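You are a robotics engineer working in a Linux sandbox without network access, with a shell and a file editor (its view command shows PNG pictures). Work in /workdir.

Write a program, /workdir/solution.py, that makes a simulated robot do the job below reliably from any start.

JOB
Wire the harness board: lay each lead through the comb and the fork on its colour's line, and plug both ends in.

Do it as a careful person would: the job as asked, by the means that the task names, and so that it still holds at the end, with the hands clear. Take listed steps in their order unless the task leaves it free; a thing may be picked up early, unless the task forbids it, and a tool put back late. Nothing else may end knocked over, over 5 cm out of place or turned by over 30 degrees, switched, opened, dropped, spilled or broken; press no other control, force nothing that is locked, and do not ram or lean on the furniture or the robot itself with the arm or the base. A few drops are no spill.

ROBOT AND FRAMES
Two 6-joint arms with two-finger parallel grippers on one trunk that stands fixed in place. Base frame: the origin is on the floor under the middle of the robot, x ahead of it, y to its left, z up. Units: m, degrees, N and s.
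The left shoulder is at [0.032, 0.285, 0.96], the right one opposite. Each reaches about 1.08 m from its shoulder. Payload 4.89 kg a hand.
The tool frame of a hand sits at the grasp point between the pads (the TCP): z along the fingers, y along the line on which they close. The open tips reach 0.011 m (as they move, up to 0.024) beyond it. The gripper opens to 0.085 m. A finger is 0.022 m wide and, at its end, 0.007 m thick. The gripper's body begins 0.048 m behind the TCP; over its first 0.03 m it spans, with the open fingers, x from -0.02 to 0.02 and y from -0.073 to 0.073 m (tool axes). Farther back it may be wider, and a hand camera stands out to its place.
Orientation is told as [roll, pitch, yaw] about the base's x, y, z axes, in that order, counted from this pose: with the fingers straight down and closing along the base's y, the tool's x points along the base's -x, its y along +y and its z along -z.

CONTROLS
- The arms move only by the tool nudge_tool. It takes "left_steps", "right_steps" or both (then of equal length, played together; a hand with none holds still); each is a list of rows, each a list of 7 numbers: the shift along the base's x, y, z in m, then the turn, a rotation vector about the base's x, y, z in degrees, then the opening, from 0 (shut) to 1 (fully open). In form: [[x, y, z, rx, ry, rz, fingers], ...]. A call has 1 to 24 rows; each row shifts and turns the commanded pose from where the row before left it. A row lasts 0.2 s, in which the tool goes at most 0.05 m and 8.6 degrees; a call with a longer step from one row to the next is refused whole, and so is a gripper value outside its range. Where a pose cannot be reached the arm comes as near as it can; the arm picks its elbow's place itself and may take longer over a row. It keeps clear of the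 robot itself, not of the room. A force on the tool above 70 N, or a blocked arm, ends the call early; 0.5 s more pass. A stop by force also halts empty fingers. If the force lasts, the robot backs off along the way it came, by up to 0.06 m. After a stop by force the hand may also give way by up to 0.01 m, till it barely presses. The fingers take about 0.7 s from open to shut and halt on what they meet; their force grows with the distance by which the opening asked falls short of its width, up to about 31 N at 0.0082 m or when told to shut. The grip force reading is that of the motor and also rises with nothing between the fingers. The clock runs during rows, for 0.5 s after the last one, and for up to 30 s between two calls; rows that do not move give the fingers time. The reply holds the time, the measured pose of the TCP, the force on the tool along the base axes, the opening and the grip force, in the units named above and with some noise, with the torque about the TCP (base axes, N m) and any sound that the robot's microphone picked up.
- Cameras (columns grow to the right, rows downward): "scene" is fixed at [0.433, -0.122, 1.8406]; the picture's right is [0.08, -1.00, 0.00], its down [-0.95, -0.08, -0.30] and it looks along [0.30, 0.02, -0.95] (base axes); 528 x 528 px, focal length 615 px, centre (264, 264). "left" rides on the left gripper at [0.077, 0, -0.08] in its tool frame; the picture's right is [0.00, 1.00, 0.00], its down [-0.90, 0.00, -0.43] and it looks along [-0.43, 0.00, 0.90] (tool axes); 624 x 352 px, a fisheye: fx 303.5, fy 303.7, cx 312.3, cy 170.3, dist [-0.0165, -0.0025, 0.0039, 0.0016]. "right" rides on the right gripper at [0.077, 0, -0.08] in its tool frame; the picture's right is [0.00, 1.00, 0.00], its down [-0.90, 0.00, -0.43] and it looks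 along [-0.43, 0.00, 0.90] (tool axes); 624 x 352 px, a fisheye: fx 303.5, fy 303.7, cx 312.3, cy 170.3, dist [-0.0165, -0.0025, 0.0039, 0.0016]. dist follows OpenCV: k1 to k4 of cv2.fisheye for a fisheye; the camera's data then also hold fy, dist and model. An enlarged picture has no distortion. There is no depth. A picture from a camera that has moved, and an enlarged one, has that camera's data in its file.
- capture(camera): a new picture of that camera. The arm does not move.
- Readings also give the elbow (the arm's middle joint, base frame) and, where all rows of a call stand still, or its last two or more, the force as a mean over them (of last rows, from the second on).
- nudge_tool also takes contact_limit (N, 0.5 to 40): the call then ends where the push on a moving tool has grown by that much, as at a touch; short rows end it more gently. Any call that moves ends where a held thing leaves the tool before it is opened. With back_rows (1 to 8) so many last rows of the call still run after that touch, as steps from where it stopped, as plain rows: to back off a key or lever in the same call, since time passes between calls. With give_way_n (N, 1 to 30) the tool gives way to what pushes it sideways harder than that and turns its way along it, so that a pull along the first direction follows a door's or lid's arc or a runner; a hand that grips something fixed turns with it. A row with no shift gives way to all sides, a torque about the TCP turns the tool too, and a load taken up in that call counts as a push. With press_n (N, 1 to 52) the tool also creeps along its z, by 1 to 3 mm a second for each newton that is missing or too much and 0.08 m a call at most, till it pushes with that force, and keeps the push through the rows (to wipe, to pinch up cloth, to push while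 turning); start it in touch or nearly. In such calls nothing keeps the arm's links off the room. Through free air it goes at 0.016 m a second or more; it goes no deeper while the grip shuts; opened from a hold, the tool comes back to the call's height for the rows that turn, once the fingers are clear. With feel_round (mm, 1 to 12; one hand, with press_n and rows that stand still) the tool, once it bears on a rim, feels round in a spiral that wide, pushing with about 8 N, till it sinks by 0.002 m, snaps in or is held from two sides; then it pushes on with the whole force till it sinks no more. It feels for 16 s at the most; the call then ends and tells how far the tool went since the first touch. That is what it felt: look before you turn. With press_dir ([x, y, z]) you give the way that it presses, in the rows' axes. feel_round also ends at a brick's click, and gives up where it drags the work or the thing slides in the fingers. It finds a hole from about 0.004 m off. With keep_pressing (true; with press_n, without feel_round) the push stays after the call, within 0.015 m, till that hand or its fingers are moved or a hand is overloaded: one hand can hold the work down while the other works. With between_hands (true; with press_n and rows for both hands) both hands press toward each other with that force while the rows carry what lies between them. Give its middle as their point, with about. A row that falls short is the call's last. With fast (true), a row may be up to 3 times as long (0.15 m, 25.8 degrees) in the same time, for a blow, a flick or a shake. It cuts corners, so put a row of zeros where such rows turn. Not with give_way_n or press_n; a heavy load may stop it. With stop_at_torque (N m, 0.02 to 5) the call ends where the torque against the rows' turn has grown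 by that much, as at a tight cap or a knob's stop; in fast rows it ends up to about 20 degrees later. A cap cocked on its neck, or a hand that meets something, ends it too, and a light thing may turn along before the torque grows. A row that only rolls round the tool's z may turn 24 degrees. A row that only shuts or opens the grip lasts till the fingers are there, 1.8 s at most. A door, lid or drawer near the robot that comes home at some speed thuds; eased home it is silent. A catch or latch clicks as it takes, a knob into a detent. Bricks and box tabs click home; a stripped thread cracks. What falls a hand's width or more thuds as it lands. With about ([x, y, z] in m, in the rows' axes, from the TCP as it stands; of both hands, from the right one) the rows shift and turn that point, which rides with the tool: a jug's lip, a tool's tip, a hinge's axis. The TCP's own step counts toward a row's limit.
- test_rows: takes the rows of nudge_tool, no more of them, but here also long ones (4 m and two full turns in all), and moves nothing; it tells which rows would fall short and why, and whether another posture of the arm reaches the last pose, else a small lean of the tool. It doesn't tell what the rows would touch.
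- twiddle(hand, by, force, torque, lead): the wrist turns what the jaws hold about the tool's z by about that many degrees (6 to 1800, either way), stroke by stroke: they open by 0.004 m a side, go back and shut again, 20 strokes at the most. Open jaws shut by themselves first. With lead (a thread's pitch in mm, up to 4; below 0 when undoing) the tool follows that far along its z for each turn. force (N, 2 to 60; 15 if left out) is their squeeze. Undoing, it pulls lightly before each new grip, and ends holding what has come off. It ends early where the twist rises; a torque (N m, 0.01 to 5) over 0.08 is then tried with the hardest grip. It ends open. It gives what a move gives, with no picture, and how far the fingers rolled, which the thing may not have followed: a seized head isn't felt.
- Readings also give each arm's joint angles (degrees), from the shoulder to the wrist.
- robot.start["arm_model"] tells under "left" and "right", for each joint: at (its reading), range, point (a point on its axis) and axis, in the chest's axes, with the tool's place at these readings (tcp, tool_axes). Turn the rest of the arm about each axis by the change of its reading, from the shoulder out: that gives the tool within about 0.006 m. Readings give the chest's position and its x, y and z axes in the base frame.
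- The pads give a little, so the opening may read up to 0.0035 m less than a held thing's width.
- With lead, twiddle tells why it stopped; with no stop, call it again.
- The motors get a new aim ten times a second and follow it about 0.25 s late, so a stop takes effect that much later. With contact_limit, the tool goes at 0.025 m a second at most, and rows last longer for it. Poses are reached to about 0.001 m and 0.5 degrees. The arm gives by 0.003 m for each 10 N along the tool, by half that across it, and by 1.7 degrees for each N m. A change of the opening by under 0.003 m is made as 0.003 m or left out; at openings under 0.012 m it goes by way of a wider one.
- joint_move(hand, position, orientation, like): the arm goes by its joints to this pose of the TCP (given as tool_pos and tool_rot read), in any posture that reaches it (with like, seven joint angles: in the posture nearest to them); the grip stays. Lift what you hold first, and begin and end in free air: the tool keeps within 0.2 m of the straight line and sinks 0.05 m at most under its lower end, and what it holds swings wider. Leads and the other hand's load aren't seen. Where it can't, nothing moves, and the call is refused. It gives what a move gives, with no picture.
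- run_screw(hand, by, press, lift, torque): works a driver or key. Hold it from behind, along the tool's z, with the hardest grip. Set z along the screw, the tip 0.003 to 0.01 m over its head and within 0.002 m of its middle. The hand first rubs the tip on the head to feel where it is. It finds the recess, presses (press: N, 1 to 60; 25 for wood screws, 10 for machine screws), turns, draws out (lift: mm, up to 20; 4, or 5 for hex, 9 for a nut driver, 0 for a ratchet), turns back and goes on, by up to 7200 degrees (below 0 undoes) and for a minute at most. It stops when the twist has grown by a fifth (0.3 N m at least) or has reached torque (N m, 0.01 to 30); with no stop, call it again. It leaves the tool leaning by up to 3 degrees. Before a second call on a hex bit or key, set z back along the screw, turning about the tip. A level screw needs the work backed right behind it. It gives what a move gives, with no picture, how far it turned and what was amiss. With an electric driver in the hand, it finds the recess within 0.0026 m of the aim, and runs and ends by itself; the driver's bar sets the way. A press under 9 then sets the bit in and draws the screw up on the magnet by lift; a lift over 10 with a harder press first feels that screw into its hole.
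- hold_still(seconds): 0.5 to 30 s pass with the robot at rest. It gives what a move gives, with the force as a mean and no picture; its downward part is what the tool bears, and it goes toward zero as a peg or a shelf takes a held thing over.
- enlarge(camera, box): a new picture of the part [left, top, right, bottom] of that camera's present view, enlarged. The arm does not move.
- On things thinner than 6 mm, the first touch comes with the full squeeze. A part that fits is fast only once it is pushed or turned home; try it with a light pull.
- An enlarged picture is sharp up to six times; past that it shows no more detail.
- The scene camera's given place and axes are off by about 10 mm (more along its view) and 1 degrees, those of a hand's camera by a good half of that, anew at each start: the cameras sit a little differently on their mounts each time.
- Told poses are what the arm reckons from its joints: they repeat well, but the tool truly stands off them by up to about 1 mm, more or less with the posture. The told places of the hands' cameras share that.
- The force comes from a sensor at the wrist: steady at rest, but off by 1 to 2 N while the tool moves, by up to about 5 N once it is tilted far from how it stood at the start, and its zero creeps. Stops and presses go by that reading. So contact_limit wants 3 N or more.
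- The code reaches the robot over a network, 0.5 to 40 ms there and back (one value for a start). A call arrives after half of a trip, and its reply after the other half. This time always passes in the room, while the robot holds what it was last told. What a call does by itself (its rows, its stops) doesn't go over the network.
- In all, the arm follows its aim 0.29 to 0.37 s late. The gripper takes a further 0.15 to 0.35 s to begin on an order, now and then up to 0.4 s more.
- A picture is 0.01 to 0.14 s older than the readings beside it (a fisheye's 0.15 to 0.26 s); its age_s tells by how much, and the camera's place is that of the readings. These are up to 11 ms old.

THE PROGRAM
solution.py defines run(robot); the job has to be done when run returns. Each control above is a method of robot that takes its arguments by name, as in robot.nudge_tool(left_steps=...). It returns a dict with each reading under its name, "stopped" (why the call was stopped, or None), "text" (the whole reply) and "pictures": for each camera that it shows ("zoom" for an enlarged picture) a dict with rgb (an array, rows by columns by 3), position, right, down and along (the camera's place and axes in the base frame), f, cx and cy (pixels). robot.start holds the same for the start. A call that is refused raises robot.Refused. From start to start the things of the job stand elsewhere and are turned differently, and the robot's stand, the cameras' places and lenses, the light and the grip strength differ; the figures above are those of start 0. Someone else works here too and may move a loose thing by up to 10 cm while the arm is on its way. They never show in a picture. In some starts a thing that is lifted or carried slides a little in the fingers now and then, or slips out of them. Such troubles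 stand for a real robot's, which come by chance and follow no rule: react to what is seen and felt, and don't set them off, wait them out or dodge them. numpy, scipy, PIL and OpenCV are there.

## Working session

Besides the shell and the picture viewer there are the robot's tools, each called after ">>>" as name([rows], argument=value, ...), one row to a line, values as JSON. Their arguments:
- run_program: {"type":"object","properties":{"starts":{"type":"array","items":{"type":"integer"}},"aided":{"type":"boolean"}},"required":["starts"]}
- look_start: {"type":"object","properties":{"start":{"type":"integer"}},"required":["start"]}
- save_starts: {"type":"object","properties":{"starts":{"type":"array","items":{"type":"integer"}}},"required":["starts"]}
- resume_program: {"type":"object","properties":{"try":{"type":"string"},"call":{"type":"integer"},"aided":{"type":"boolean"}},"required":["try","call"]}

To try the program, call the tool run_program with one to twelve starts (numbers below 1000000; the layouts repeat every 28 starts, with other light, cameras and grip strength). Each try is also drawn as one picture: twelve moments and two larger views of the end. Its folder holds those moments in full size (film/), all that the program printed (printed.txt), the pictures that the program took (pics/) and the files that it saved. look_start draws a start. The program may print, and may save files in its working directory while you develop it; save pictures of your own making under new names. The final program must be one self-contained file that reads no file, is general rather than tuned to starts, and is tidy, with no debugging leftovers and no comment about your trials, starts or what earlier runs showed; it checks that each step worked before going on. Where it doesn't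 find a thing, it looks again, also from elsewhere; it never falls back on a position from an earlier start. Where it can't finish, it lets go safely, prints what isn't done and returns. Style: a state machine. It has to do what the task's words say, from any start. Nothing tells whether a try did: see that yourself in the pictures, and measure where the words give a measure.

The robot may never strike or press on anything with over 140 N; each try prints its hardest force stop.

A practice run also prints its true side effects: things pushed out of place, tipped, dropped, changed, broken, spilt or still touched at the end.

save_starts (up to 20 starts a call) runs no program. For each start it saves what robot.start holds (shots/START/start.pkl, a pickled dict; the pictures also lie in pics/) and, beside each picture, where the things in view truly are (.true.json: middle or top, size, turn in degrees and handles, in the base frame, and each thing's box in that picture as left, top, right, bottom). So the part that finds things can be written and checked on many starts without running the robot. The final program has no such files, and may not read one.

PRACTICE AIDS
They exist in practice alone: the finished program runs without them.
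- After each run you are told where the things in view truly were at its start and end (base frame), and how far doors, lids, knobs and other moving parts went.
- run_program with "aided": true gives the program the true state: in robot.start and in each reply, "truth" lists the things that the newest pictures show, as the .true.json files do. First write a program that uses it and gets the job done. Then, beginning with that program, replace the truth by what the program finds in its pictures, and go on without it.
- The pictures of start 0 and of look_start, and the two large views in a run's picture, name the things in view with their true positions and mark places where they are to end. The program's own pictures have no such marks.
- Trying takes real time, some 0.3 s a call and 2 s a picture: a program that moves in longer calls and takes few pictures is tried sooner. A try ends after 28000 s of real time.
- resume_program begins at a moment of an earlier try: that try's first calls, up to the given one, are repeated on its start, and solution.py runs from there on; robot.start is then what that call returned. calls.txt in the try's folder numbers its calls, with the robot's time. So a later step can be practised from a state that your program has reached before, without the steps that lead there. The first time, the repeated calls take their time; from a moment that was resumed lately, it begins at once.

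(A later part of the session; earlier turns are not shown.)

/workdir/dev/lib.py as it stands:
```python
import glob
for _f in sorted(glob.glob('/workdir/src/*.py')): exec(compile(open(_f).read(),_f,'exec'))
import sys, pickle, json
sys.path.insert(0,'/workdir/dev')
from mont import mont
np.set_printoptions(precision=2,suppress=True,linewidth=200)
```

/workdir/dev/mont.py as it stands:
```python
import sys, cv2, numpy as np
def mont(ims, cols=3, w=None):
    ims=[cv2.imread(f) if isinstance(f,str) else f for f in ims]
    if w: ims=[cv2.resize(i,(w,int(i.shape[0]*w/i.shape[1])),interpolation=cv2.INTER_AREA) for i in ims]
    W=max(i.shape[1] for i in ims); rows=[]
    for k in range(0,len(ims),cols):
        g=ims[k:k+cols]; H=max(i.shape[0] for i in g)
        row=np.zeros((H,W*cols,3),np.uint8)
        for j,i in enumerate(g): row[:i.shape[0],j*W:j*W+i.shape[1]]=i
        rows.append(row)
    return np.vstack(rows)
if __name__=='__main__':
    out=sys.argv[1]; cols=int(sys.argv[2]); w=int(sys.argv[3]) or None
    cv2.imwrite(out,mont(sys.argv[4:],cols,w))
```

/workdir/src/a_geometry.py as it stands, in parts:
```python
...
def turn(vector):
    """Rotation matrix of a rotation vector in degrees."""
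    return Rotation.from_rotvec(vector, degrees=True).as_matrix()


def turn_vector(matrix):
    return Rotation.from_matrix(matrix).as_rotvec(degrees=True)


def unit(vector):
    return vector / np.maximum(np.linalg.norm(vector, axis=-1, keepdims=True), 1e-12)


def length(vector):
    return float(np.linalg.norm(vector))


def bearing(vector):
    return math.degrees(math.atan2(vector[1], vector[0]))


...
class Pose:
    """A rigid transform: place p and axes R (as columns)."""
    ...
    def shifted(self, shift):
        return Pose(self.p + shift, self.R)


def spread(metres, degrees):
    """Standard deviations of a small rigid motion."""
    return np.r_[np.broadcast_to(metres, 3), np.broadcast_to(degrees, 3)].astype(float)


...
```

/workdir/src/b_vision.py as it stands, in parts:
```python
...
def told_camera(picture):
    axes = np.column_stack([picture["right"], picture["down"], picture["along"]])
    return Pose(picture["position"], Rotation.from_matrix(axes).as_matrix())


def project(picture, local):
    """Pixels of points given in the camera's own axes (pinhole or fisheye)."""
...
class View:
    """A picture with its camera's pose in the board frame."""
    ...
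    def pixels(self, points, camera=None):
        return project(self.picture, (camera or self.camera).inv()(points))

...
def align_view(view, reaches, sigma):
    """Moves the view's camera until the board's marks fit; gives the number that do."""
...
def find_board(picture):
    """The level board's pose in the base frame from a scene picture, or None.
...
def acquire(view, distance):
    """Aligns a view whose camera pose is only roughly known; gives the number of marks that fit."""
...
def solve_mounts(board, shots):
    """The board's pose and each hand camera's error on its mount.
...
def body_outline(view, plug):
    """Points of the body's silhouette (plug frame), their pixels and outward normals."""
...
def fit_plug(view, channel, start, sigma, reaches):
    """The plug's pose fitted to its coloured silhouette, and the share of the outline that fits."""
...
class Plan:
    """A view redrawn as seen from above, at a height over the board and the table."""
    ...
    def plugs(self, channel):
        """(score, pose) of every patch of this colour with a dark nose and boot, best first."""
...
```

```bash
cd /workdir; cat > src/c_rig.py <<'EOF'


# --------------------------------------------------------------------------
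# The robot, addressed in the board frame
# --------------------------------------------------------------------------

HANDS = ("left", "right")
SIDE = {"left": 1, "right": -1}
FINGERS_DOWN = np.diag([-1.0, 1.0, -1.0])
CAMERA_MOUNT = Pose((0.077, 0.0, -0.08))
CAMERA_LOOK = unit(np.array([-0.43, 0.0, 0.90]))
FULL_GAP = 85 * MM
FINGERTIP = 24 * MM
FINGER_WIDTH = 22 * MM
FINGER_THICKNESS = 7 * MM
ROW_SHIFT, ROW_TURN, ROWS_PER_CALL = 0.046, 8.0, 24


class Trouble(Exception):
    """A step did not work out."""


def attitude(yaw, lean=(0.0, 0.0, 0.0)):
    """Tool axes: fingers down, turned by yaw, then leaned by a level rotation vector."""
    return turn(lean) @ turn(yaw * EZ) @ FINGERS_DOWN


def yaw_and_lean(R):
    axis = np.cross(-EZ, R[:, 2])
    lean = unit(axis) * math.degrees(math.atan2(length(axis), -R[2, 2]))
    return bearing((turn(-lean) @ R @ FINGERS_DOWN)[:, 0]), lean


def between(a, b, share):
    """A tool pose part way from a to b; the wrist never turns through its back."""
    (yaw_a, lean_a), (yaw_b, lean_b) = yaw_and_lean(a.R), yaw_and_lean(b.R)
    return Pose(a.p + share * (b.p - a.p),
                attitude(yaw_a + share * (yaw_b - yaw_a), lean_a + share * (lean_b - lean_a)))


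def looking_at(point, distance, R):
    """The tool pose with these axes whose camera has the point in its middle."""
    return Pose(point - R @ (CAMERA_MOUNT.p + distance * CAMERA_LOOK), R)


class Arm:
    """Link lengths of one arm, taken from the robot's model of it."""

    def __init__(self, model, chest):
        points, axes = np.array(model["point"]), np.array(model["axis"])
        tool_z = np.array(model["tool_axes"])[2]
        wrist = points[6] + tool_z * ((points[5] - points[6]) @ tool_z)
        self.shoulder = chest + points[0]
        self.tool = length(np.array(model["tcp"]) - wrist)
        self.offset = (wrist - points[0]) @ axes[1]
        self.wrist_link = abs((wrist - points[5]) @ axes[5])
        self.span = sum(length(np.cross(points[i] - points[j], axes[1])) for i, j in ((3, 1), (4, 3)))

    def slack(self, tool):
        """How much farther the arm could stretch than this pose (base frame) needs."""
        wrist = tool.p - self.tool * tool.R[:, 2] - self.shoulder
        heading = math.radians(bearing(wrist)) - math.asin(np.clip(self.offset / length(wrist[:2]), -1, 1))
        across = np.array([-math.sin(heading), math.cos(heading), 0.0])
        link = unit(np.cross(tool.R[:, 2], across))
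        return self.span - length(wrist - self.offset * across - self.wrist_link * link)


class Rig:
    """Moves the hands and takes calibrated views."""

    def __init__(self, robot):
        self.robot, self.reading = robot, robot.start
        self.board = Pose()
        self.scene_error = Pose()
        self.mount_error = {hand: Pose() for hand in HANDS}
        self.aim = {hand: self.told(hand) for hand in HANDS}
        self.opening = {hand: 1.0 for hand in HANDS}
        chest = np.array(robot.start["chest position"])
        self.arms = {hand: Arm(robot.start["arm_model"][hand], chest) for hand in HANDS}
        self.lens = dict(robot.start["pictures"])
        self.lens_on_tool = {hand: self.told(hand).inv() @ told_camera(self.lens[hand]) for hand in HANDS}

    def told(self, hand):
        R = Rotation.from_euler("xyz", self.reading[hand + "_tool_rot"], degrees=True).as_matrix()
        return Pose(self.reading[hand + "_tool_pos"], R @ FINGERS_DOWN)

    def tool(self, hand):
        return self.board.inv() @ self.told(hand)

    def goal(self, hand):
        """Where the hand was last told to be."""
        return self.board.inv() @ self.aim[hand]

    def gap(self, hand):
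        return self.reading[hand + "_finger_gap"]

    def force(self, hand):
        return np.array(self.reading[hand + "_wrist_force"]) @ self.board.R

    def slack(self, hand, tool):
        return self.arms[hand].slack(self.board @ tool)

    def move(self, paths, gaps=None, step=ROW_SHIFT, settle=0, **options):
        """Takes each hand through its list of poses, in step with the other.

        Gives the reason why the robot stopped early, or None.
        """
        for hand, gap in (gaps or {}).items():
            self.opening[hand] = min(1.0, gap / FULL_GAP)
        poses = {hand: [self.aim[hand]] for hand in paths}
        for targets in zip(*paths.values()):
            legs = {hand: (poses[hand][-1], self.board @ target) for hand, target in zip(paths, targets)}
            count = max(self._row_count(a, b, step) for a, b in legs.values())
            for hand, (a, b) in legs.items():
                poses[hand] += [between(a, b, (i + 1) / count) for i in range(count)]
        for hand in paths:
            poses[hand] += [poses[hand][-1]] * settle
        for first in range(0, len(next(iter(poses.values()))) - 1, ROWS_PER_CALL):
            stopped = self._play({hand: poses[hand][first:first + ROWS_PER_CALL + 1] for hand in paths}, options)
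            if stopped:
                return stopped
        return None

    @staticmethod
    def _row_count(a, b, step):
        (yaw_a, lean_a), (yaw_b, lean_b) = yaw_and_lean(a.R), yaw_and_lean(b.R)
        swing = math.hypot(yaw_b - yaw_a, length(lean_b - lean_a)) + 0.3 * length(lean_b - lean_a)
        return max(1, math.ceil(length(b.p - a.p) / step), math.ceil(swing / ROW_TURN))

    def _play(self, poses, options):
        rows = {hand + "_steps": [[*map(float, b.p - a.p), *map(float, turn_vector(b.R @ a.R.T)), self.opening[hand]]
                                  for a, b in zip(path[:-1], path[1:])] for hand, path in poses.items()}
        self.reading = self.robot.nudge_tool(**rows, **options)
        stopped = self.reading["stopped"]
        for hand, path in poses.items():
            told = self.told(hand)
            missed = length(told.p - path[-1].p) > 6 * MM or length(turn_vector(told.R @ path[-1].R.T)) > 3
            if missed and not stopped and not options:
                stopped = f"the {hand} hand fell short"
            self.aim[hand] = told if stopped or missed else path[-1]
        return stopped

    def go(self, hand, *poses, gap=None, **options):
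        return self.move({hand: list(poses)}, None if gap is None else {hand: gap}, **options)

    def grip(self, hand, gap):
        return self.go(hand, self.goal(hand), gap=gap)

    def _camera(self, name, told):
        if name == "scene":
            return self.board.inv() @ self.scene_error @ told
        mount = self.told(name) @ CAMERA_MOUNT
        return self.board.inv() @ mount @ self.mount_error[name] @ mount.inv() @ told

    def capture(self, name):
        picture = self.robot.capture(camera=name)["pictures"][name]
        return View(picture, self._camera(name, told_camera(picture)))

    def enlarge(self, name, point, width):
        """A view that shows about this width around the point."""
        lens = self.lens[name]
        told = told_camera(lens) if name == "scene" else self.told(name) @ self.lens_on_tool[name]
        local = self._camera(name, told).inv()(point)
        rows, columns = lens["rgb"].shape[:2]
        half = min(lens["f"] * width / length(local) / 2, rows / 2 if name == "scene" else 0.4 * rows)
        middle = np.clip(project(lens, local), half, np.array([columns, rows]) - half)
        box = [int(round(value)) for value in (*(middle - half), *(middle + half))]
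        picture = self.robot.enlarge(camera=name, box=box)["pictures"]["zoom"]
        return View(picture, self._camera(name, told_camera(picture)))
EOF
cat > dev/rec.py <<'EOF'


import pickle as _pk
class Rec:
    def __init__(s, robot):
        s._r=robot; s.start=robot.start; s.Refused=robot.Refused; s.log=[('start',{},robot.start)]; s.n=0
    def __getattr__(s, name):
        f=getattr(s._r,name)
        def g(**kw):
            r=f(**kw); s.n+=1
            s.log.append((name,kw,r)); return r
        return g
    def dump(s): _pk.dump(s.log,open('log.pkl','wb'))
def brief(r):
    return {k:v for k,v in r.items() if k not in('pictures','text','truth') and not any(w in k for w in('elbow','joint','chest'))}
np.set_printoptions(precision=2,suppress=True,linewidth=200)
def six(P): return P.six()*[1e3,1e3,1e3,1,1,1]
EOF
cat > dev/x_common.py <<'EOF'

GRIP = Pose(mm(-3, 0, 19.5), [[0, -1, 0], [-1, 0, 0], [0, 0, -1]])
def park(rig):
    rig.move({h:[rig.board.inv()@Pose((0.38,0.5*SIDE[h],1.05),attitude(60*SIDE[h]))] for h in HANDS},settle=1)
def calibrate(rig):
    park(rig)
    pic=rig.robot.capture(camera='scene')['pictures']['scene']; rig.board=find_board(pic)
    sv=View(pic,rig.board.inv()@told_camera(pic)); print('scene',six(rig.board),acquire(sv,1.15))
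    shots=[]
    tg={'left':mm(0,215,10),'right':mm(0,-225,10)}
    for yaw,lean,dist in [(90,(0,0,0),.32),(90,(-28,0,0),.27),(10,(0,-25,0),.25),(-50,(0,-5,0),.26)]:
        rig.move({h:[looking_at(tg[h],dist,attitude(yaw*SIDE[h],np.array(lean)*(SIDE[h],1,1)))] for h in HANDS},settle=2)
        for h in HANDS:
            v=rig.enlarge(h,tg[h],0.3); c0=v.camera; n=acquire(v,dist); print(h,n,six(c0.inv()@v.camera))
            M=rig.told(h)@CAMERA_MOUNT
            if n>60: shots.append((h,M,v.camera@told_camera(v.picture).inv()@M))
        rig.board,me,worst=solve_mounts(rig.board,shots); rig.mount_error.update(me)
        print(six(rig.board),[six(m) for m in me.values()],worst)
    rig.scene_error=rig.board@sv.camera@told_camera(pic).inv()
    return sv
def save_state(rig): _pk.dump((rig.board.six(),{h:m.six() for h,m in rig.mount_error.items()},rig.scene_error.six(),{h:m.six() for h,m in rig.lens_on_tool.items()},{k:rig.robot.start[k] for k in('pictures','arm_model')}),open('/workdir/dev/state.pkl','wb'))
def spot(rig,hand,line,guess):
    v=rig.enlarge(hand,guess.p,0.08)
    pl=Plan(v,guess.p-0.06,guess.p+0.06,.007,0.5*MM).plugs(line.channel)
    P,share=fit_plug(v,line.channel,pl[0][1],spread(mm(5,5,1),(4,4,10)),mm(3,2,1,.5,.4)); print('spot',hand,six(guess),six(P),share)
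    return P
def inhand(rig,hand,line,held,width=0.06):
    T=rig.tool(hand); v=rig.enlarge(hand,(T@held)((0,0.01,0)),width)
    P,share=fit_plug(v,line.channel,T@held,spread(mm(1,4,4),(8,1.5,1.5)),mm(3,2,1,.5,.4)); H=T.inv()@P
    print('inhand',hand,six(GRIP.inv()@H),round(share,2),rig.gap(hand)); return H,v
EOF
cat > dev/x1.py <<'EOF'
def run(robot):
    robot=Rec(robot)
    try: main(robot)
    finally: robot.dump()
def main(robot):
    rig=Rig(robot); print(vars(rig.arms['left']),vars(rig.arms['right']))
    sv=calibrate(rig); save_state(rig)
    line=LINES[3]
    pl=[p for s,p in Plan(sv,(-.25,-.6),(.42,.6),.007).plugs(3)[:2]]; pl.sort(key=lambda p:-p.p[1]); pl=dict(zip(HANDS,pl))
    rig.move({h:[(pl[h]@GRIP.inv()).shifted(.09*EZ),(pl[h]@GRIP.inv()).shifted(.045*EZ)] for h in HANDS},{h:0.034 for h in HANDS},settle=2)
    for h in HANDS:
        P=spot(rig,h,line,pl[h]); pl[h]=Pose(P.p,turn((bearing(P.R[:,1])-90)*EZ)); print('base',rig.board(P.p)*1e3)
    print(rig.move({h:[(pl[h]@GRIP.inv()).shifted(.02*EZ),pl[h]@GRIP.inv()] for h in HANDS},step=.012)); print(brief(rig.reading))
    print(rig.move({h:[rig.goal(h)] for h in HANDS},{h:0 for h in HANDS})); print(brief(rig.reading))
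    print(rig.move({h:[rig.goal(h).shifted((0,-.01*SIDE[h],.05)),rig.goal(h).shifted((0,-.015*SIDE[h],.17))] for h in HANDS},settle=2)); print(brief(rig.reading))
    held={h:inhand(rig,h,line,GRIP)[0] for h in HANDS}
    rig.capture('left'); rig.enlarge('scene',np.zeros(3),.7)
    seat=line.seat('junction'); pre=seat.shifted(-.024*EY)
    B=Pose(mm(10,-135,250),turn(180*EZ)@turn(25*EX))
    print(rig.move({'left':[(pre@held['left'].inv()).shifted(.1*EZ),pre@held['left'].inv()],'right':[(B@held['right'].inv()).shifted(.03*EZ),B@held['right'].inv()]},settle=2))
    H,v=inhand(rig,'left',line,held['left'],.075); c0=v.camera; plug=c0.inv()@rig.tool('left')@H
    n=align_view(v,mm(2.4,1.5,.8,.5),spread(1.5*MM,.1)); print(n,six(c0.inv()@v.camera)); P=v.camera@plug; print('err',six(pre.inv()@P))
    rig.enlarge('scene',np.zeros(3),.7)
    T=pre@P.inv()@rig.tool('left')
    rig.go('left',T.shifted(.010*EY)); print(brief(rig.reading))
    print(rig.go('left',T.shifted(.028*EY),step=.003,contact_limit=4)); print(rig.reading['text']); print('depth',six(seat.inv()@rig.tool('left')@T.inv()@pre))
    for i in range(6):
        print(rig.go('left',rig.goal('left').shifted(.0012*EY),settle=2)); print(brief(rig.reading)); print('depth',six(seat.inv()@rig.tool('left')@T.inv()@pre))
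        if rig.force('left')[1]<-25: break
    inhand(rig,'left',line,H)
EOF
cat src/*.py dev/rec.py dev/x_common.py dev/x1.py > solution.py
```

```text
(no output)
```

>>> run_program(starts=[0])

```text
start 0: the program ran to its end; ended at 41 s after 36 calls; force stops 0; side effects: hb green lead a is still touched; hb green lead b is still touched; picture: runs/006_start0/film.png
truly, at the start (base frame, m): sensor lead middle [0.958, -0.18, 0.744]; lead plug middle [0.927, 0.054, 0.748], turned 20.0 degrees; lead plug middle [0.937, -0.42, 0.747], turned 179.0 degrees; sensor lead middle [1.015, 0.033, 0.743]; lead plug middle [1.041, 0.313, 0.747], turned -5.0 degrees; lead plug middle [0.988, -0.248, 0.747], turned 175.0 degrees; sensor lead middle [0.947, -0.013, 0.743]; lead plug middle [0.99, 0.263, 0.747], turned -8.0 degrees; lead plug middle [0.899, -0.289, 0.747], turned 174.0 degrees; sensor lead middle [0.637, -0.141, 0.743]; lead plug middle [0.644, 0.103, 0.747], turned -2.0 degrees; lead plug middle [0.63, -0.385, 0.747], turned 178.0 degrees
truly, at the end (base frame, m): sensor lead middle [0.958, -0.18, 0.744]; lead plug middle [0.927, 0.054, 0.748], turned 20.0 degrees; lead plug middle [0.937, -0.42, 0.747], turned 179.0 degrees; sensor lead middle [1.015, 0.033, 0.743]; lead plug middle [1.041, 0.313, 0.747], turned -5.0 degrees; lead plug middle [0.988, -0.248, 0.747], turned 175.0 degrees; sensor lead middle [0.947, -0.013, 0.743]; lead plug middle [0.99, 0.263, 0.747], turned -8.0 degrees; lead plug middle [0.899, -0.289, 0.747], turned 174.0 degrees; sensor lead middle [0.754, -0.021, 0.845]; lead plug middle [0.718, 0.185, 0.774], turned -1.0 degrees; lead plug middle [0.789, -0.184, 1.003], turned -179.0 degrees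; wiring chart middle [1.138, -0.093, 0.873], turned -95.0 degrees
pth [-1.17 -7.4   0.3  -0.57  0.06 -0.19]
None
{'stopped': None, 'clock': 36.8, 'left_tool_pos': [0.717, 0.1811, 0.7955], 'left_tool_rot': [-1.4, 5.3, 88.9], 'left_wrist_force': [3.7, -8.0, -0.8], 'left_mean force': [3.13, -7.63, -0.26], 'left_wrist_torque': [-0.17, -0.14, -0.06], 'left_finger_gap': 0.018, 'left_grip_force': 30.8, 'right_tool_pos': [0.7888, -0.1731, 1.021], 'right_tool_rot': [1.0, -22.0, -88.9], 'right_wrist_force': [-0.5, 0.4, -1.4], 'right_mean force': [-0.64, 0.18, -1.45], 'right_wrist_torque': [-0.11, -0.07, 0.01], 'right_finger_gap': 0.018, 'right_grip_force': 30.6}
depth [-0.69 -6.88  0.3  -0.77 -0.14 -0.28]
None
{'stopped': None, 'clock': 38.1, 'left_tool_pos': [0.717, 0.1813, 0.7955], 'left_tool_rot': [-1.4, 5.5, 88.9], 'left_wrist_force': [4.3, -10.8, -0.9], 'left_mean force': [4.26, -10.38, -0.76], 'left_wrist_torque': [-0.16, -0.13, -0.06], 'left_finger_gap': 0.018, 'left_grip_force': 30.8, 'right_tool_pos': [0.7888, -0.1732, 1.021], 'right_tool_rot': [1.0, -22.0, -88.9], 'right_wrist_force': [-0.3, 0.1, -1.4], 'right_mean force': [-0.61, 0.14, -1.46], 'right_wrist_torque': [-0.07, -0.05, 0.0], 'right_finger_gap': 0.018, 'right_grip_force': 30.6}
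depth [-0.69 -6.76  0.29 -0.97 -0.14 -0.27]
None
{'stopped': None, 'clock': 39.4, 'left_tool_pos': [0.7172, 0.1816, 0.7956], 'left_tool_rot': [-1.5, 5.6, 88.9], 'left_wrist_force': [5.2, -12.5, -1.4], 'left_mean force': [5.0, -12.54, -1.08], 'left_wrist_torque': [-0.25, -0.12, -0.07], 'left_finger_gap': 0.018, 'left_grip_force': 30.4, 'right_tool_pos': [0.7889, -0.1733, 1.0209], 'right_tool_rot': [1.0, -22.0, -88.9], 'right_wrist_force': [-0.8, 0.1, -1.5], 'right_mean force': [-0.61, 0.16, -1.48], 'right_wrist_torque': [-0.08, -0.12, 0.03], 'right_finger_gap': 0.018, 'right_grip_force': 31.0}
depth [-0.45 -6.51  0.38 -1.07 -0.23 -0.27]
None
{'stopped': None, 'clock': 40.7, 'left_tool_pos': [0.7172, 0.1829, 0.7955], 'left_tool_rot': [-1.5, 5.4, 88.9], 'left_wrist_force': [4.9, -13.4, -1.5], 'left_mean force': [5.15, -12.56, -1.65], 'left_wrist_torque': [-0.29, -0.08, -0.13], 'left_finger_gap': 0.018, 'left_grip_force': 30.9, 'right_tool_pos': [0.7889, -0.1732, 1.0209], 'right_tool_rot': [1.0, -22.0, -88.9], 'right_wrist_force': [-0.8, 0.0, -1.5], 'right_mean force': [-0.73, -0.04, -1.47], 'right_wrist_torque': [-0.05, -0.11, 0.02], 'right_finger_gap': 0.018, 'right_grip_force': 30.3}
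depth [-0.45 -5.13  0.29 -0.87 -0.24 -0.27]
inhand left [ 0.14  1.14 -3.09  5.26  3.39  2.25] 0.46 0.018
```

```bash
cd /workdir; head -64 runs/006_start0/printed.txt | cut -c1-330 | grep -v "^left_\|^right_\|^chest"; cat > dev/pics.py <<'EOF'
import sys, glob
sys.path.insert(0,'/workdir/dev')
from mont import mont
import cv2
d=glob.glob('/workdir/runs/%03d_*'%int(sys.argv[1]))[0]; cols=int(sys.argv[2]); w=int(sys.argv[3]) or None
fs=sorted(f for f in glob.glob(d+'/pics/*.png') if '/000_' not in f)
sel=eval('fs['+sys.argv[4]+']') if ':' in sys.argv[4] else [fs[int(i)] for i in sys.argv[4].split(',')]
ims=[]
for f in sel:
    im=cv2.imread(f); cv2.putText(im,'%d %s'%(fs.index(f),f.split('/')[-1][:-4]),(4,22),0,.8,(255,0,255),2); ims.append(im)
cv2.imwrite('/workdir/view/a.png',mont(ims,cols,w)); print(len(fs))
EOF
python3 dev/pics.py 6 4 450 -9:
```

```text
{'shoulder': array([0.06, 0.42, 0.96]), 'tool': 0.24209818587259177, 'offset': np.float64(-0.13397976959279997), 'wrist_link': np.float64(0.09998706995819993), 'span': 0.8170769252598746} {'shoulder': array([ 0.06, -0.42,  0.96]), 'tool': 0.24205196779300106, 'offset': np.float64(0.13404206214745246), 'wrist_link': np.float64(0.
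scene [780.42 -62.83 754.94  -0.    -0.    -0.58] 418
left 333 [-5.6  -3.19  1.32 -0.64 -0.51  0.48]
right 138 [ 7.29 14.15 22.67  0.48 -0.32  0.21]
[774.21 -50.8  762.38  -0.    -0.    -0.14] [array([-9.63,  1.36, -4.89,  0.25, -0.63,  0.2 ]), array([-10.48,   1.8 ,   6.9 ,   0.19,   0.48,  -0.12])] 0.10316959368580074
left 248 [-0.39 -5.05 -1.19  0.05 -0.03 -0.06]
right 134 [-0.54 -5.69 -0.79 -0.16  0.02 -0.08]
[774.35 -51.22 751.06  -0.    -0.    -0.07] [array([-9.36,  1.21,  6.45,  0.29, -0.61,  0.12]), array([-10.77,   1.85,  18.3 ,   0.22,   0.4 ,  -0.22])] 1.0761931719492146
left 213 [-3.23 -2.44 -3.18 -0.06 -0.12  0.01]
right 91 [ 2.42 -4.42 -3.78 -0.07 -0.03 -0.11]
[778.17 -50.44 752.39  -0.    -0.     0.01] [array([-9.75, -2.31,  4.99,  0.32, -0.63,  0.07]), array([-9.55,  5.78, 17.26,  0.24,  0.38, -0.32])] 1.3557031854413817
left 282 [-0.29 -0.41 -0.33 -0.02 -0.11 -0.04]
right 151 [ 0.06  0.5   0.02  0.11 -0.08 -0.04]
[778.26 -50.62 752.31  -0.    -0.    -0.01] [array([-9.61, -2.48,  5.08,  0.35, -0.63,  0.09]), array([-9.74,  5.75, 17.27,  0.27,  0.41, -0.31])] 1.323328904432792
spot left [-134.04  153.82   -5.      0.      0.     -3.  ] [-134.    152.44   -4.01   -4.95   -0.05   -1.67] 0.9384615384615385
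base [644.28 101.83 748.3 ]
spot right [-147.72 -335.55   -5.      0.      0.    180.  ] [-148.28 -334.83   -3.85    1.24   -8.45  177.76] 0.9770992366412213
base [ 629.94 -385.44  748.46]
None
{'stopped': None, 'clock': 23.4, 'left_tool_pos': [0.6426, 0.099, 0.7682], 'left_tool_rot': [-0.1, -0.1, 88.1], 'left_wrist_force': [-0.3, 0.3, 0.7], 'left_wrist_torque': [-0.05, -0.05, 0.02], 'left_finger_gap': 0.0344, 'left_grip_force': 0.1, 'right_tool_pos': [0.6318, -0.3822, 0.7683], 'right_tool_rot': [0.1, 0.1, -91.9], 'rig
None
{'stopped': None, 'clock': 25.0, 'left_tool_pos': [0.6426, 0.099, 0.7683], 'left_tool_rot': [-0.1, -0.1, 88.6], 'left_wrist_force': [-0.3, 0.3, 1.0], 'left_mean force': [-0.22, 0.35, 0.96], 'left_wrist_torque': [-0.04, -0.04, 0.02], 'left_finger_gap': 0.018, 'left_grip_force': 30.4, 'right_tool_pos': [0.6316, -0.3823, 0.7682], '
None
{'stopped': None, 'clock': 27.1, 'left_tool_pos': [0.6422, 0.0839, 0.9379], 'left_tool_rot': [-0.1, -0.1, 88.6], 'left_wrist_force': [-0.7, 0.2, -0.3], 'left_mean force': [-0.79, 0.32, 0.06], 'left_wrist_torque': [-0.02, -0.1, 0.01], 'left_finger_gap': 0.018, 'left_grip_force': 30.6, 'right_tool_pos': [0.6312, -0.3679, 0.9379], 
inhand left [-0.21  1.37 -3.31  4.83 -2.13 -2.2 ] 0.54 0.018
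inhand right [-0.3   1.32 -2.78  2.91 -1.61 -0.89] 0.5 0.018
None
inhand left [ 0.37  1.17 -3.25  4.51  1.25  0.73] 0.44 0.018
32 [ 0.4   0.33  0.   -0.03 -0.02 -0.04]
err [-1.74  0.71  0.42 -0.51  3.13  2.95]
{'stopped': None, 'clock': 31.3, 'left_tool_pos': [0.7159, 0.1743, 0.7954], 'left_tool_rot': [-1.1, 4.8, 89.1], 'left_wrist_force': [0.1, 0.0, 0.5], 'left_wrist_torque': [0.02, 0.01, 0.01], 'left_finger_gap': 0.018, 'left_grip_force': 30.7, 'right_tool_pos': [0.7886, -0.1728, 1.0213], 'right_tool_rot': [1.0, -22.0, -88.9], 'righ
stopped in row 5 (left hand): the force on the tool changed by as much as was asked; the commanded pose now lies on the row's line, as far along as the tool got
clock: 32.8
left joints allow a turn about the tool's z of: [270.0, -70.0]
stopped in row 5 (left hand): the force on the tool changed by as much as was asked; the commanded pose now lies on the row's line, as far along as the tool got
depth [-1.17 -7.38  0.22 -0.27  0.05 -0.09]
None
{'stopped': None, 'clock': 34.1, 'left_tool_pos': [0.7163, 0.1803, 0.7955], 'left_tool_rot': [-1.3, 5.0, 89.0], 'left_wrist_force': [2.6, -2.9, -0.1], 'left_mean force': [2.76, -3.04, -0.06], 'left_wrist_torque': [-0.05, -0.13, -0.05], 'left_finger_gap': 0.018, 'left_grip_force': 30.8, 'right_tool_pos': [0.7888, -0.1731, 1.021],
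depth [-1.43 -7.56  0.31 -0.47 -0.05 -0.18]
None
{'stopped': None, 'clock': 35.4, 'left_tool_pos': [0.7166, 0.1805, 0.7955], 'left_tool_rot': [-1.2, 5.1, 89.0], 'left_wrist_force': [1.6, -5.2, 0.2], 'left_mean force': [1.45, -5.22, 0.13], 'left_wrist_torque': [-0.06, -0.04, -0.01], 'left_finger_gap': 0.018, 'left_grip_force': 30.8, 'right_tool_pos': [0.7887, -0.1731, 1.021], '
depth [-1.17 -7.4   0.3  -0.57  0.06 -0.19]
None
{'stopped': None, 'clock': 36.8, 'left_tool_pos': [0.717, 0.1811, 0.7955], 'left_tool_rot': [-1.4, 5.3, 88.9], 'left_wrist_force': [3.7, -8.0, -0.8], 'left_mean force': [3.13, -7.63, -0.26], 'left_wrist_torque': [-0.17, -0.14, -0.06], 'left_finger_gap': 0.018, 'left_grip_force': 30.8, 'right_tool_pos': [0.7888, -0.1731, 1.021], 
depth [-0.69 -6.88  0.3  -0.77 -0.14 -0.28]
None
18
```

View /workdir/view/a.png

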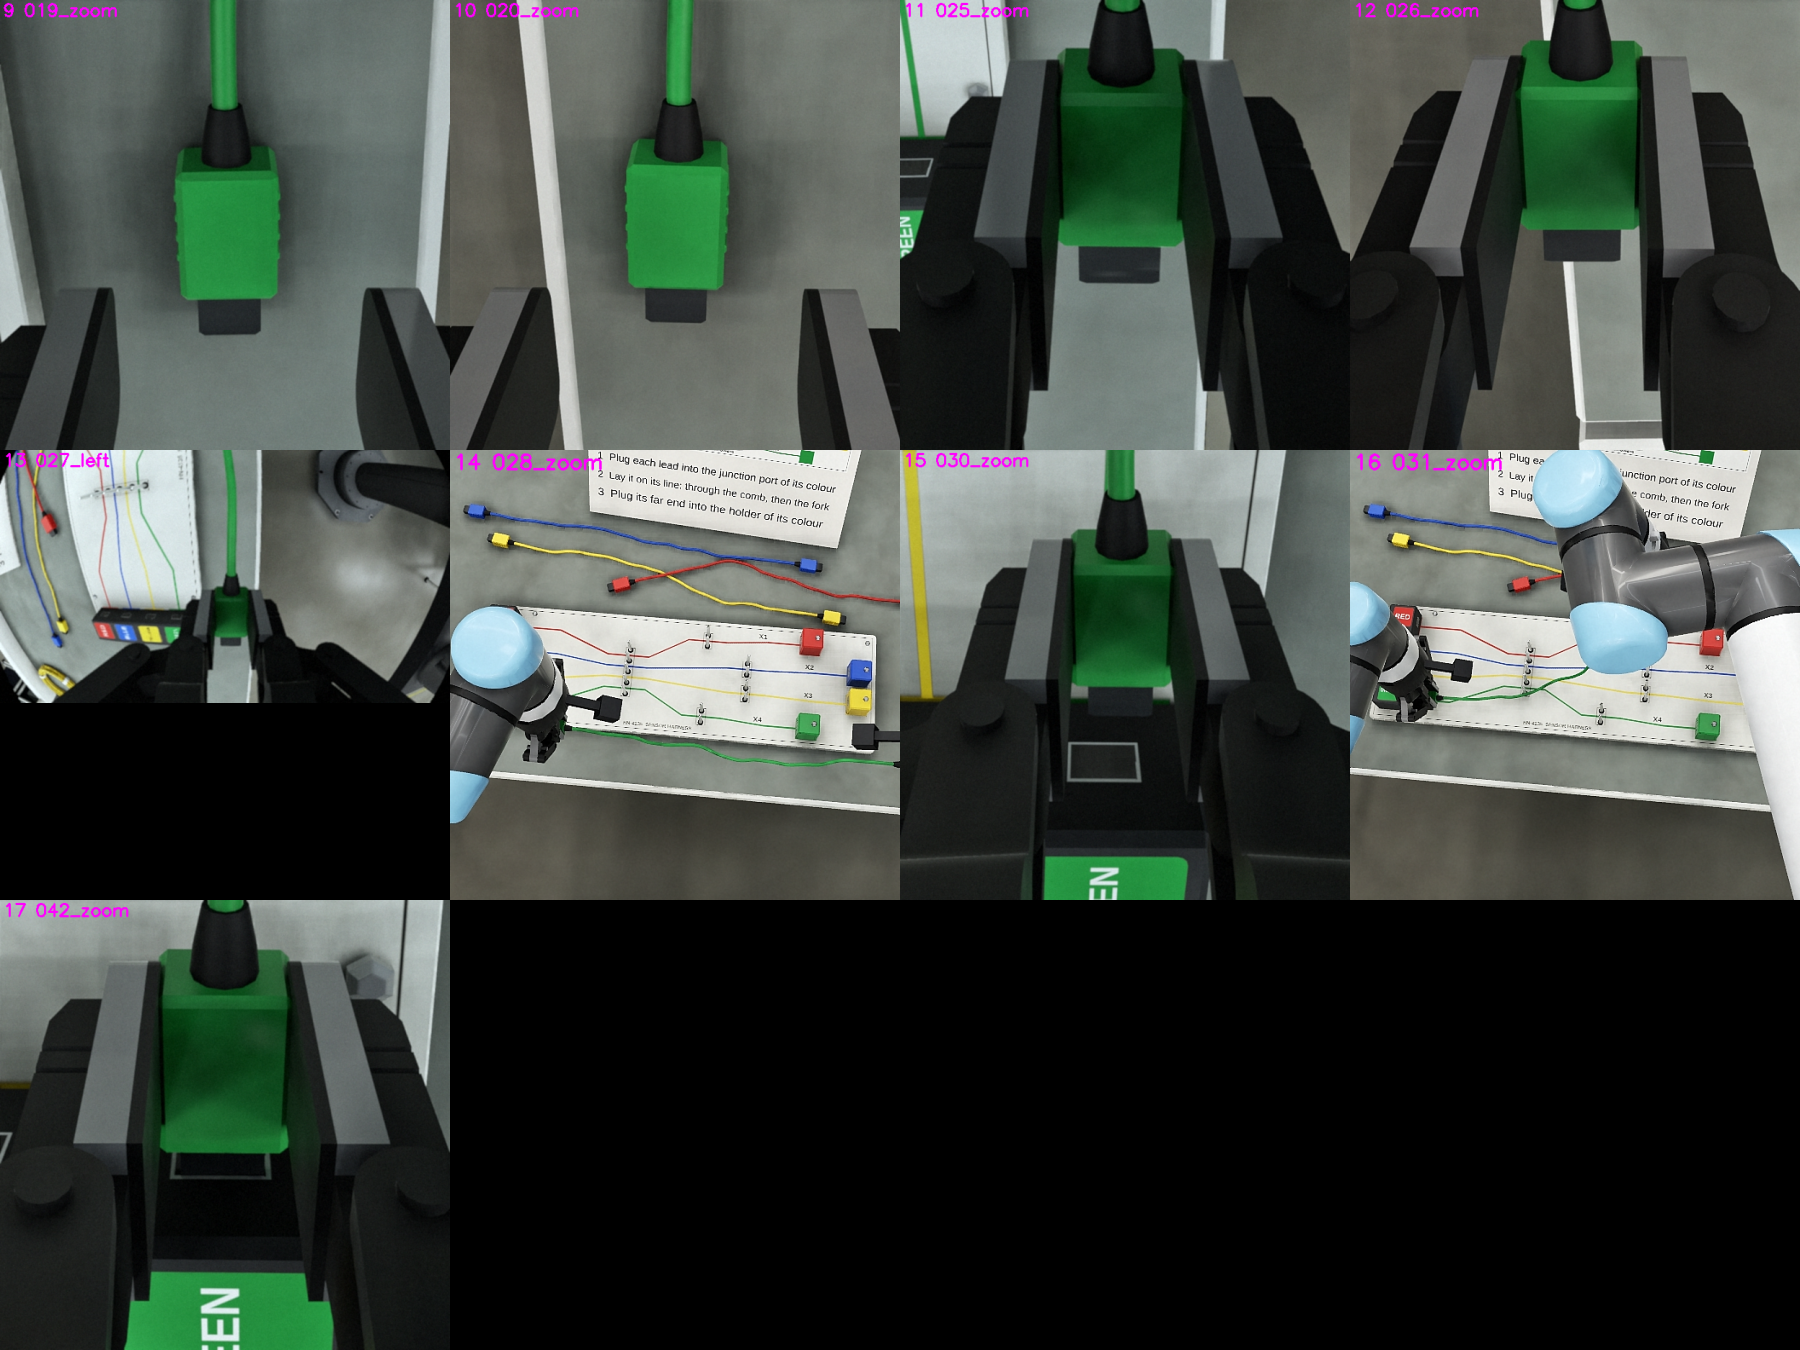

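```bash
cd /workdir; cat > dev/replay.py <<'EOF'
from lib import *
import glob
def load(n):
    d=glob.glob('/workdir/runs/%03d_*'%n)[0]; return pickle.load(open(d+'/log.pkl','rb'))
class Fake:
    def __init__(s,start): s.start=start
def rig_of(log):
    rig=Rig(Fake(log[0][2])); b,m,e=pickle.load(open('/workdir/dev/state.pkl','rb'))[:3]
    rig.board=Pose.of(b); rig.mount_error={h:Pose.of(v) for h,v in m.items()}; rig.scene_error=Pose.of(e); return rig
def views(log,rig):
    out=[]
    for name,kw,r in log[1:]:
        if 'clock' in r: rig.reading=r
        if name in('capture','enlarge'):
            p=list(r['pictures'].values())[0]; c=kw['camera']; out.append((c,View(p,rig._camera(c,told_camera(p))),rig.reading))
    return out
def six(P): return P.six()*[1e3,1e3,1e3,1,1,1]
def draw(im,px,col,s=1,o=(0,0)):
    for p in px: cv2.circle(im,(int((p[0]-o[0]+.5)*s*8-4),int((p[1]-o[1]+.5)*s*8-4)),8,col,-1,cv2.LINE_AA,3)
EOF
cat > dev/t2.py <<'EOF'
from replay import *
log=load(6); rig=rig_of(log); V=views(log,rig)
GRIP = Pose(mm(-3, 0, 19.5), [[0, -1, 0], [-1, 0, 0], [0, 0, -1]])
ims=[]
for k,dz in ((11,-.0017),(12,-.0017)):
    c,v,rig.reading=V[k]; P=(rig.tool(c)@GRIP)@Pose((0,0.0005,dz))
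    pts,px,n=body_outline(v,P); o=(180,0)
    im=cv2.resize((255*(v.rgb[0:420,180:460,::-1]/255.)**.6).astype(np.uint8),None,fx=3,fy=3,interpolation=cv2.INTER_CUBIC); draw(im,px,(255,0,255),3,o)
    a=np.radians(np.arange(0,360,10))
    for y,r in((-13,4.4),(-17,4),(-23,2.9),(-23,2)): draw(im,v.pixels(P(np.c_[r*np.cos(a),0*a+y,r*np.sin(a)]*MM)),(0,255,255),3,o)
    draw(im,v.pixels(P(mm((4.8,23,2.8),(-4.8,23,2.8),(6,21.8,4),(-6,21.8,4)))),(0,0,255),3,o)
    ims.append(im)
cv2.imwrite('/workdir/view/a.png',mont(ims,2))
EOF
cd dev; python3 t2.py
```

```text
(no output)
```

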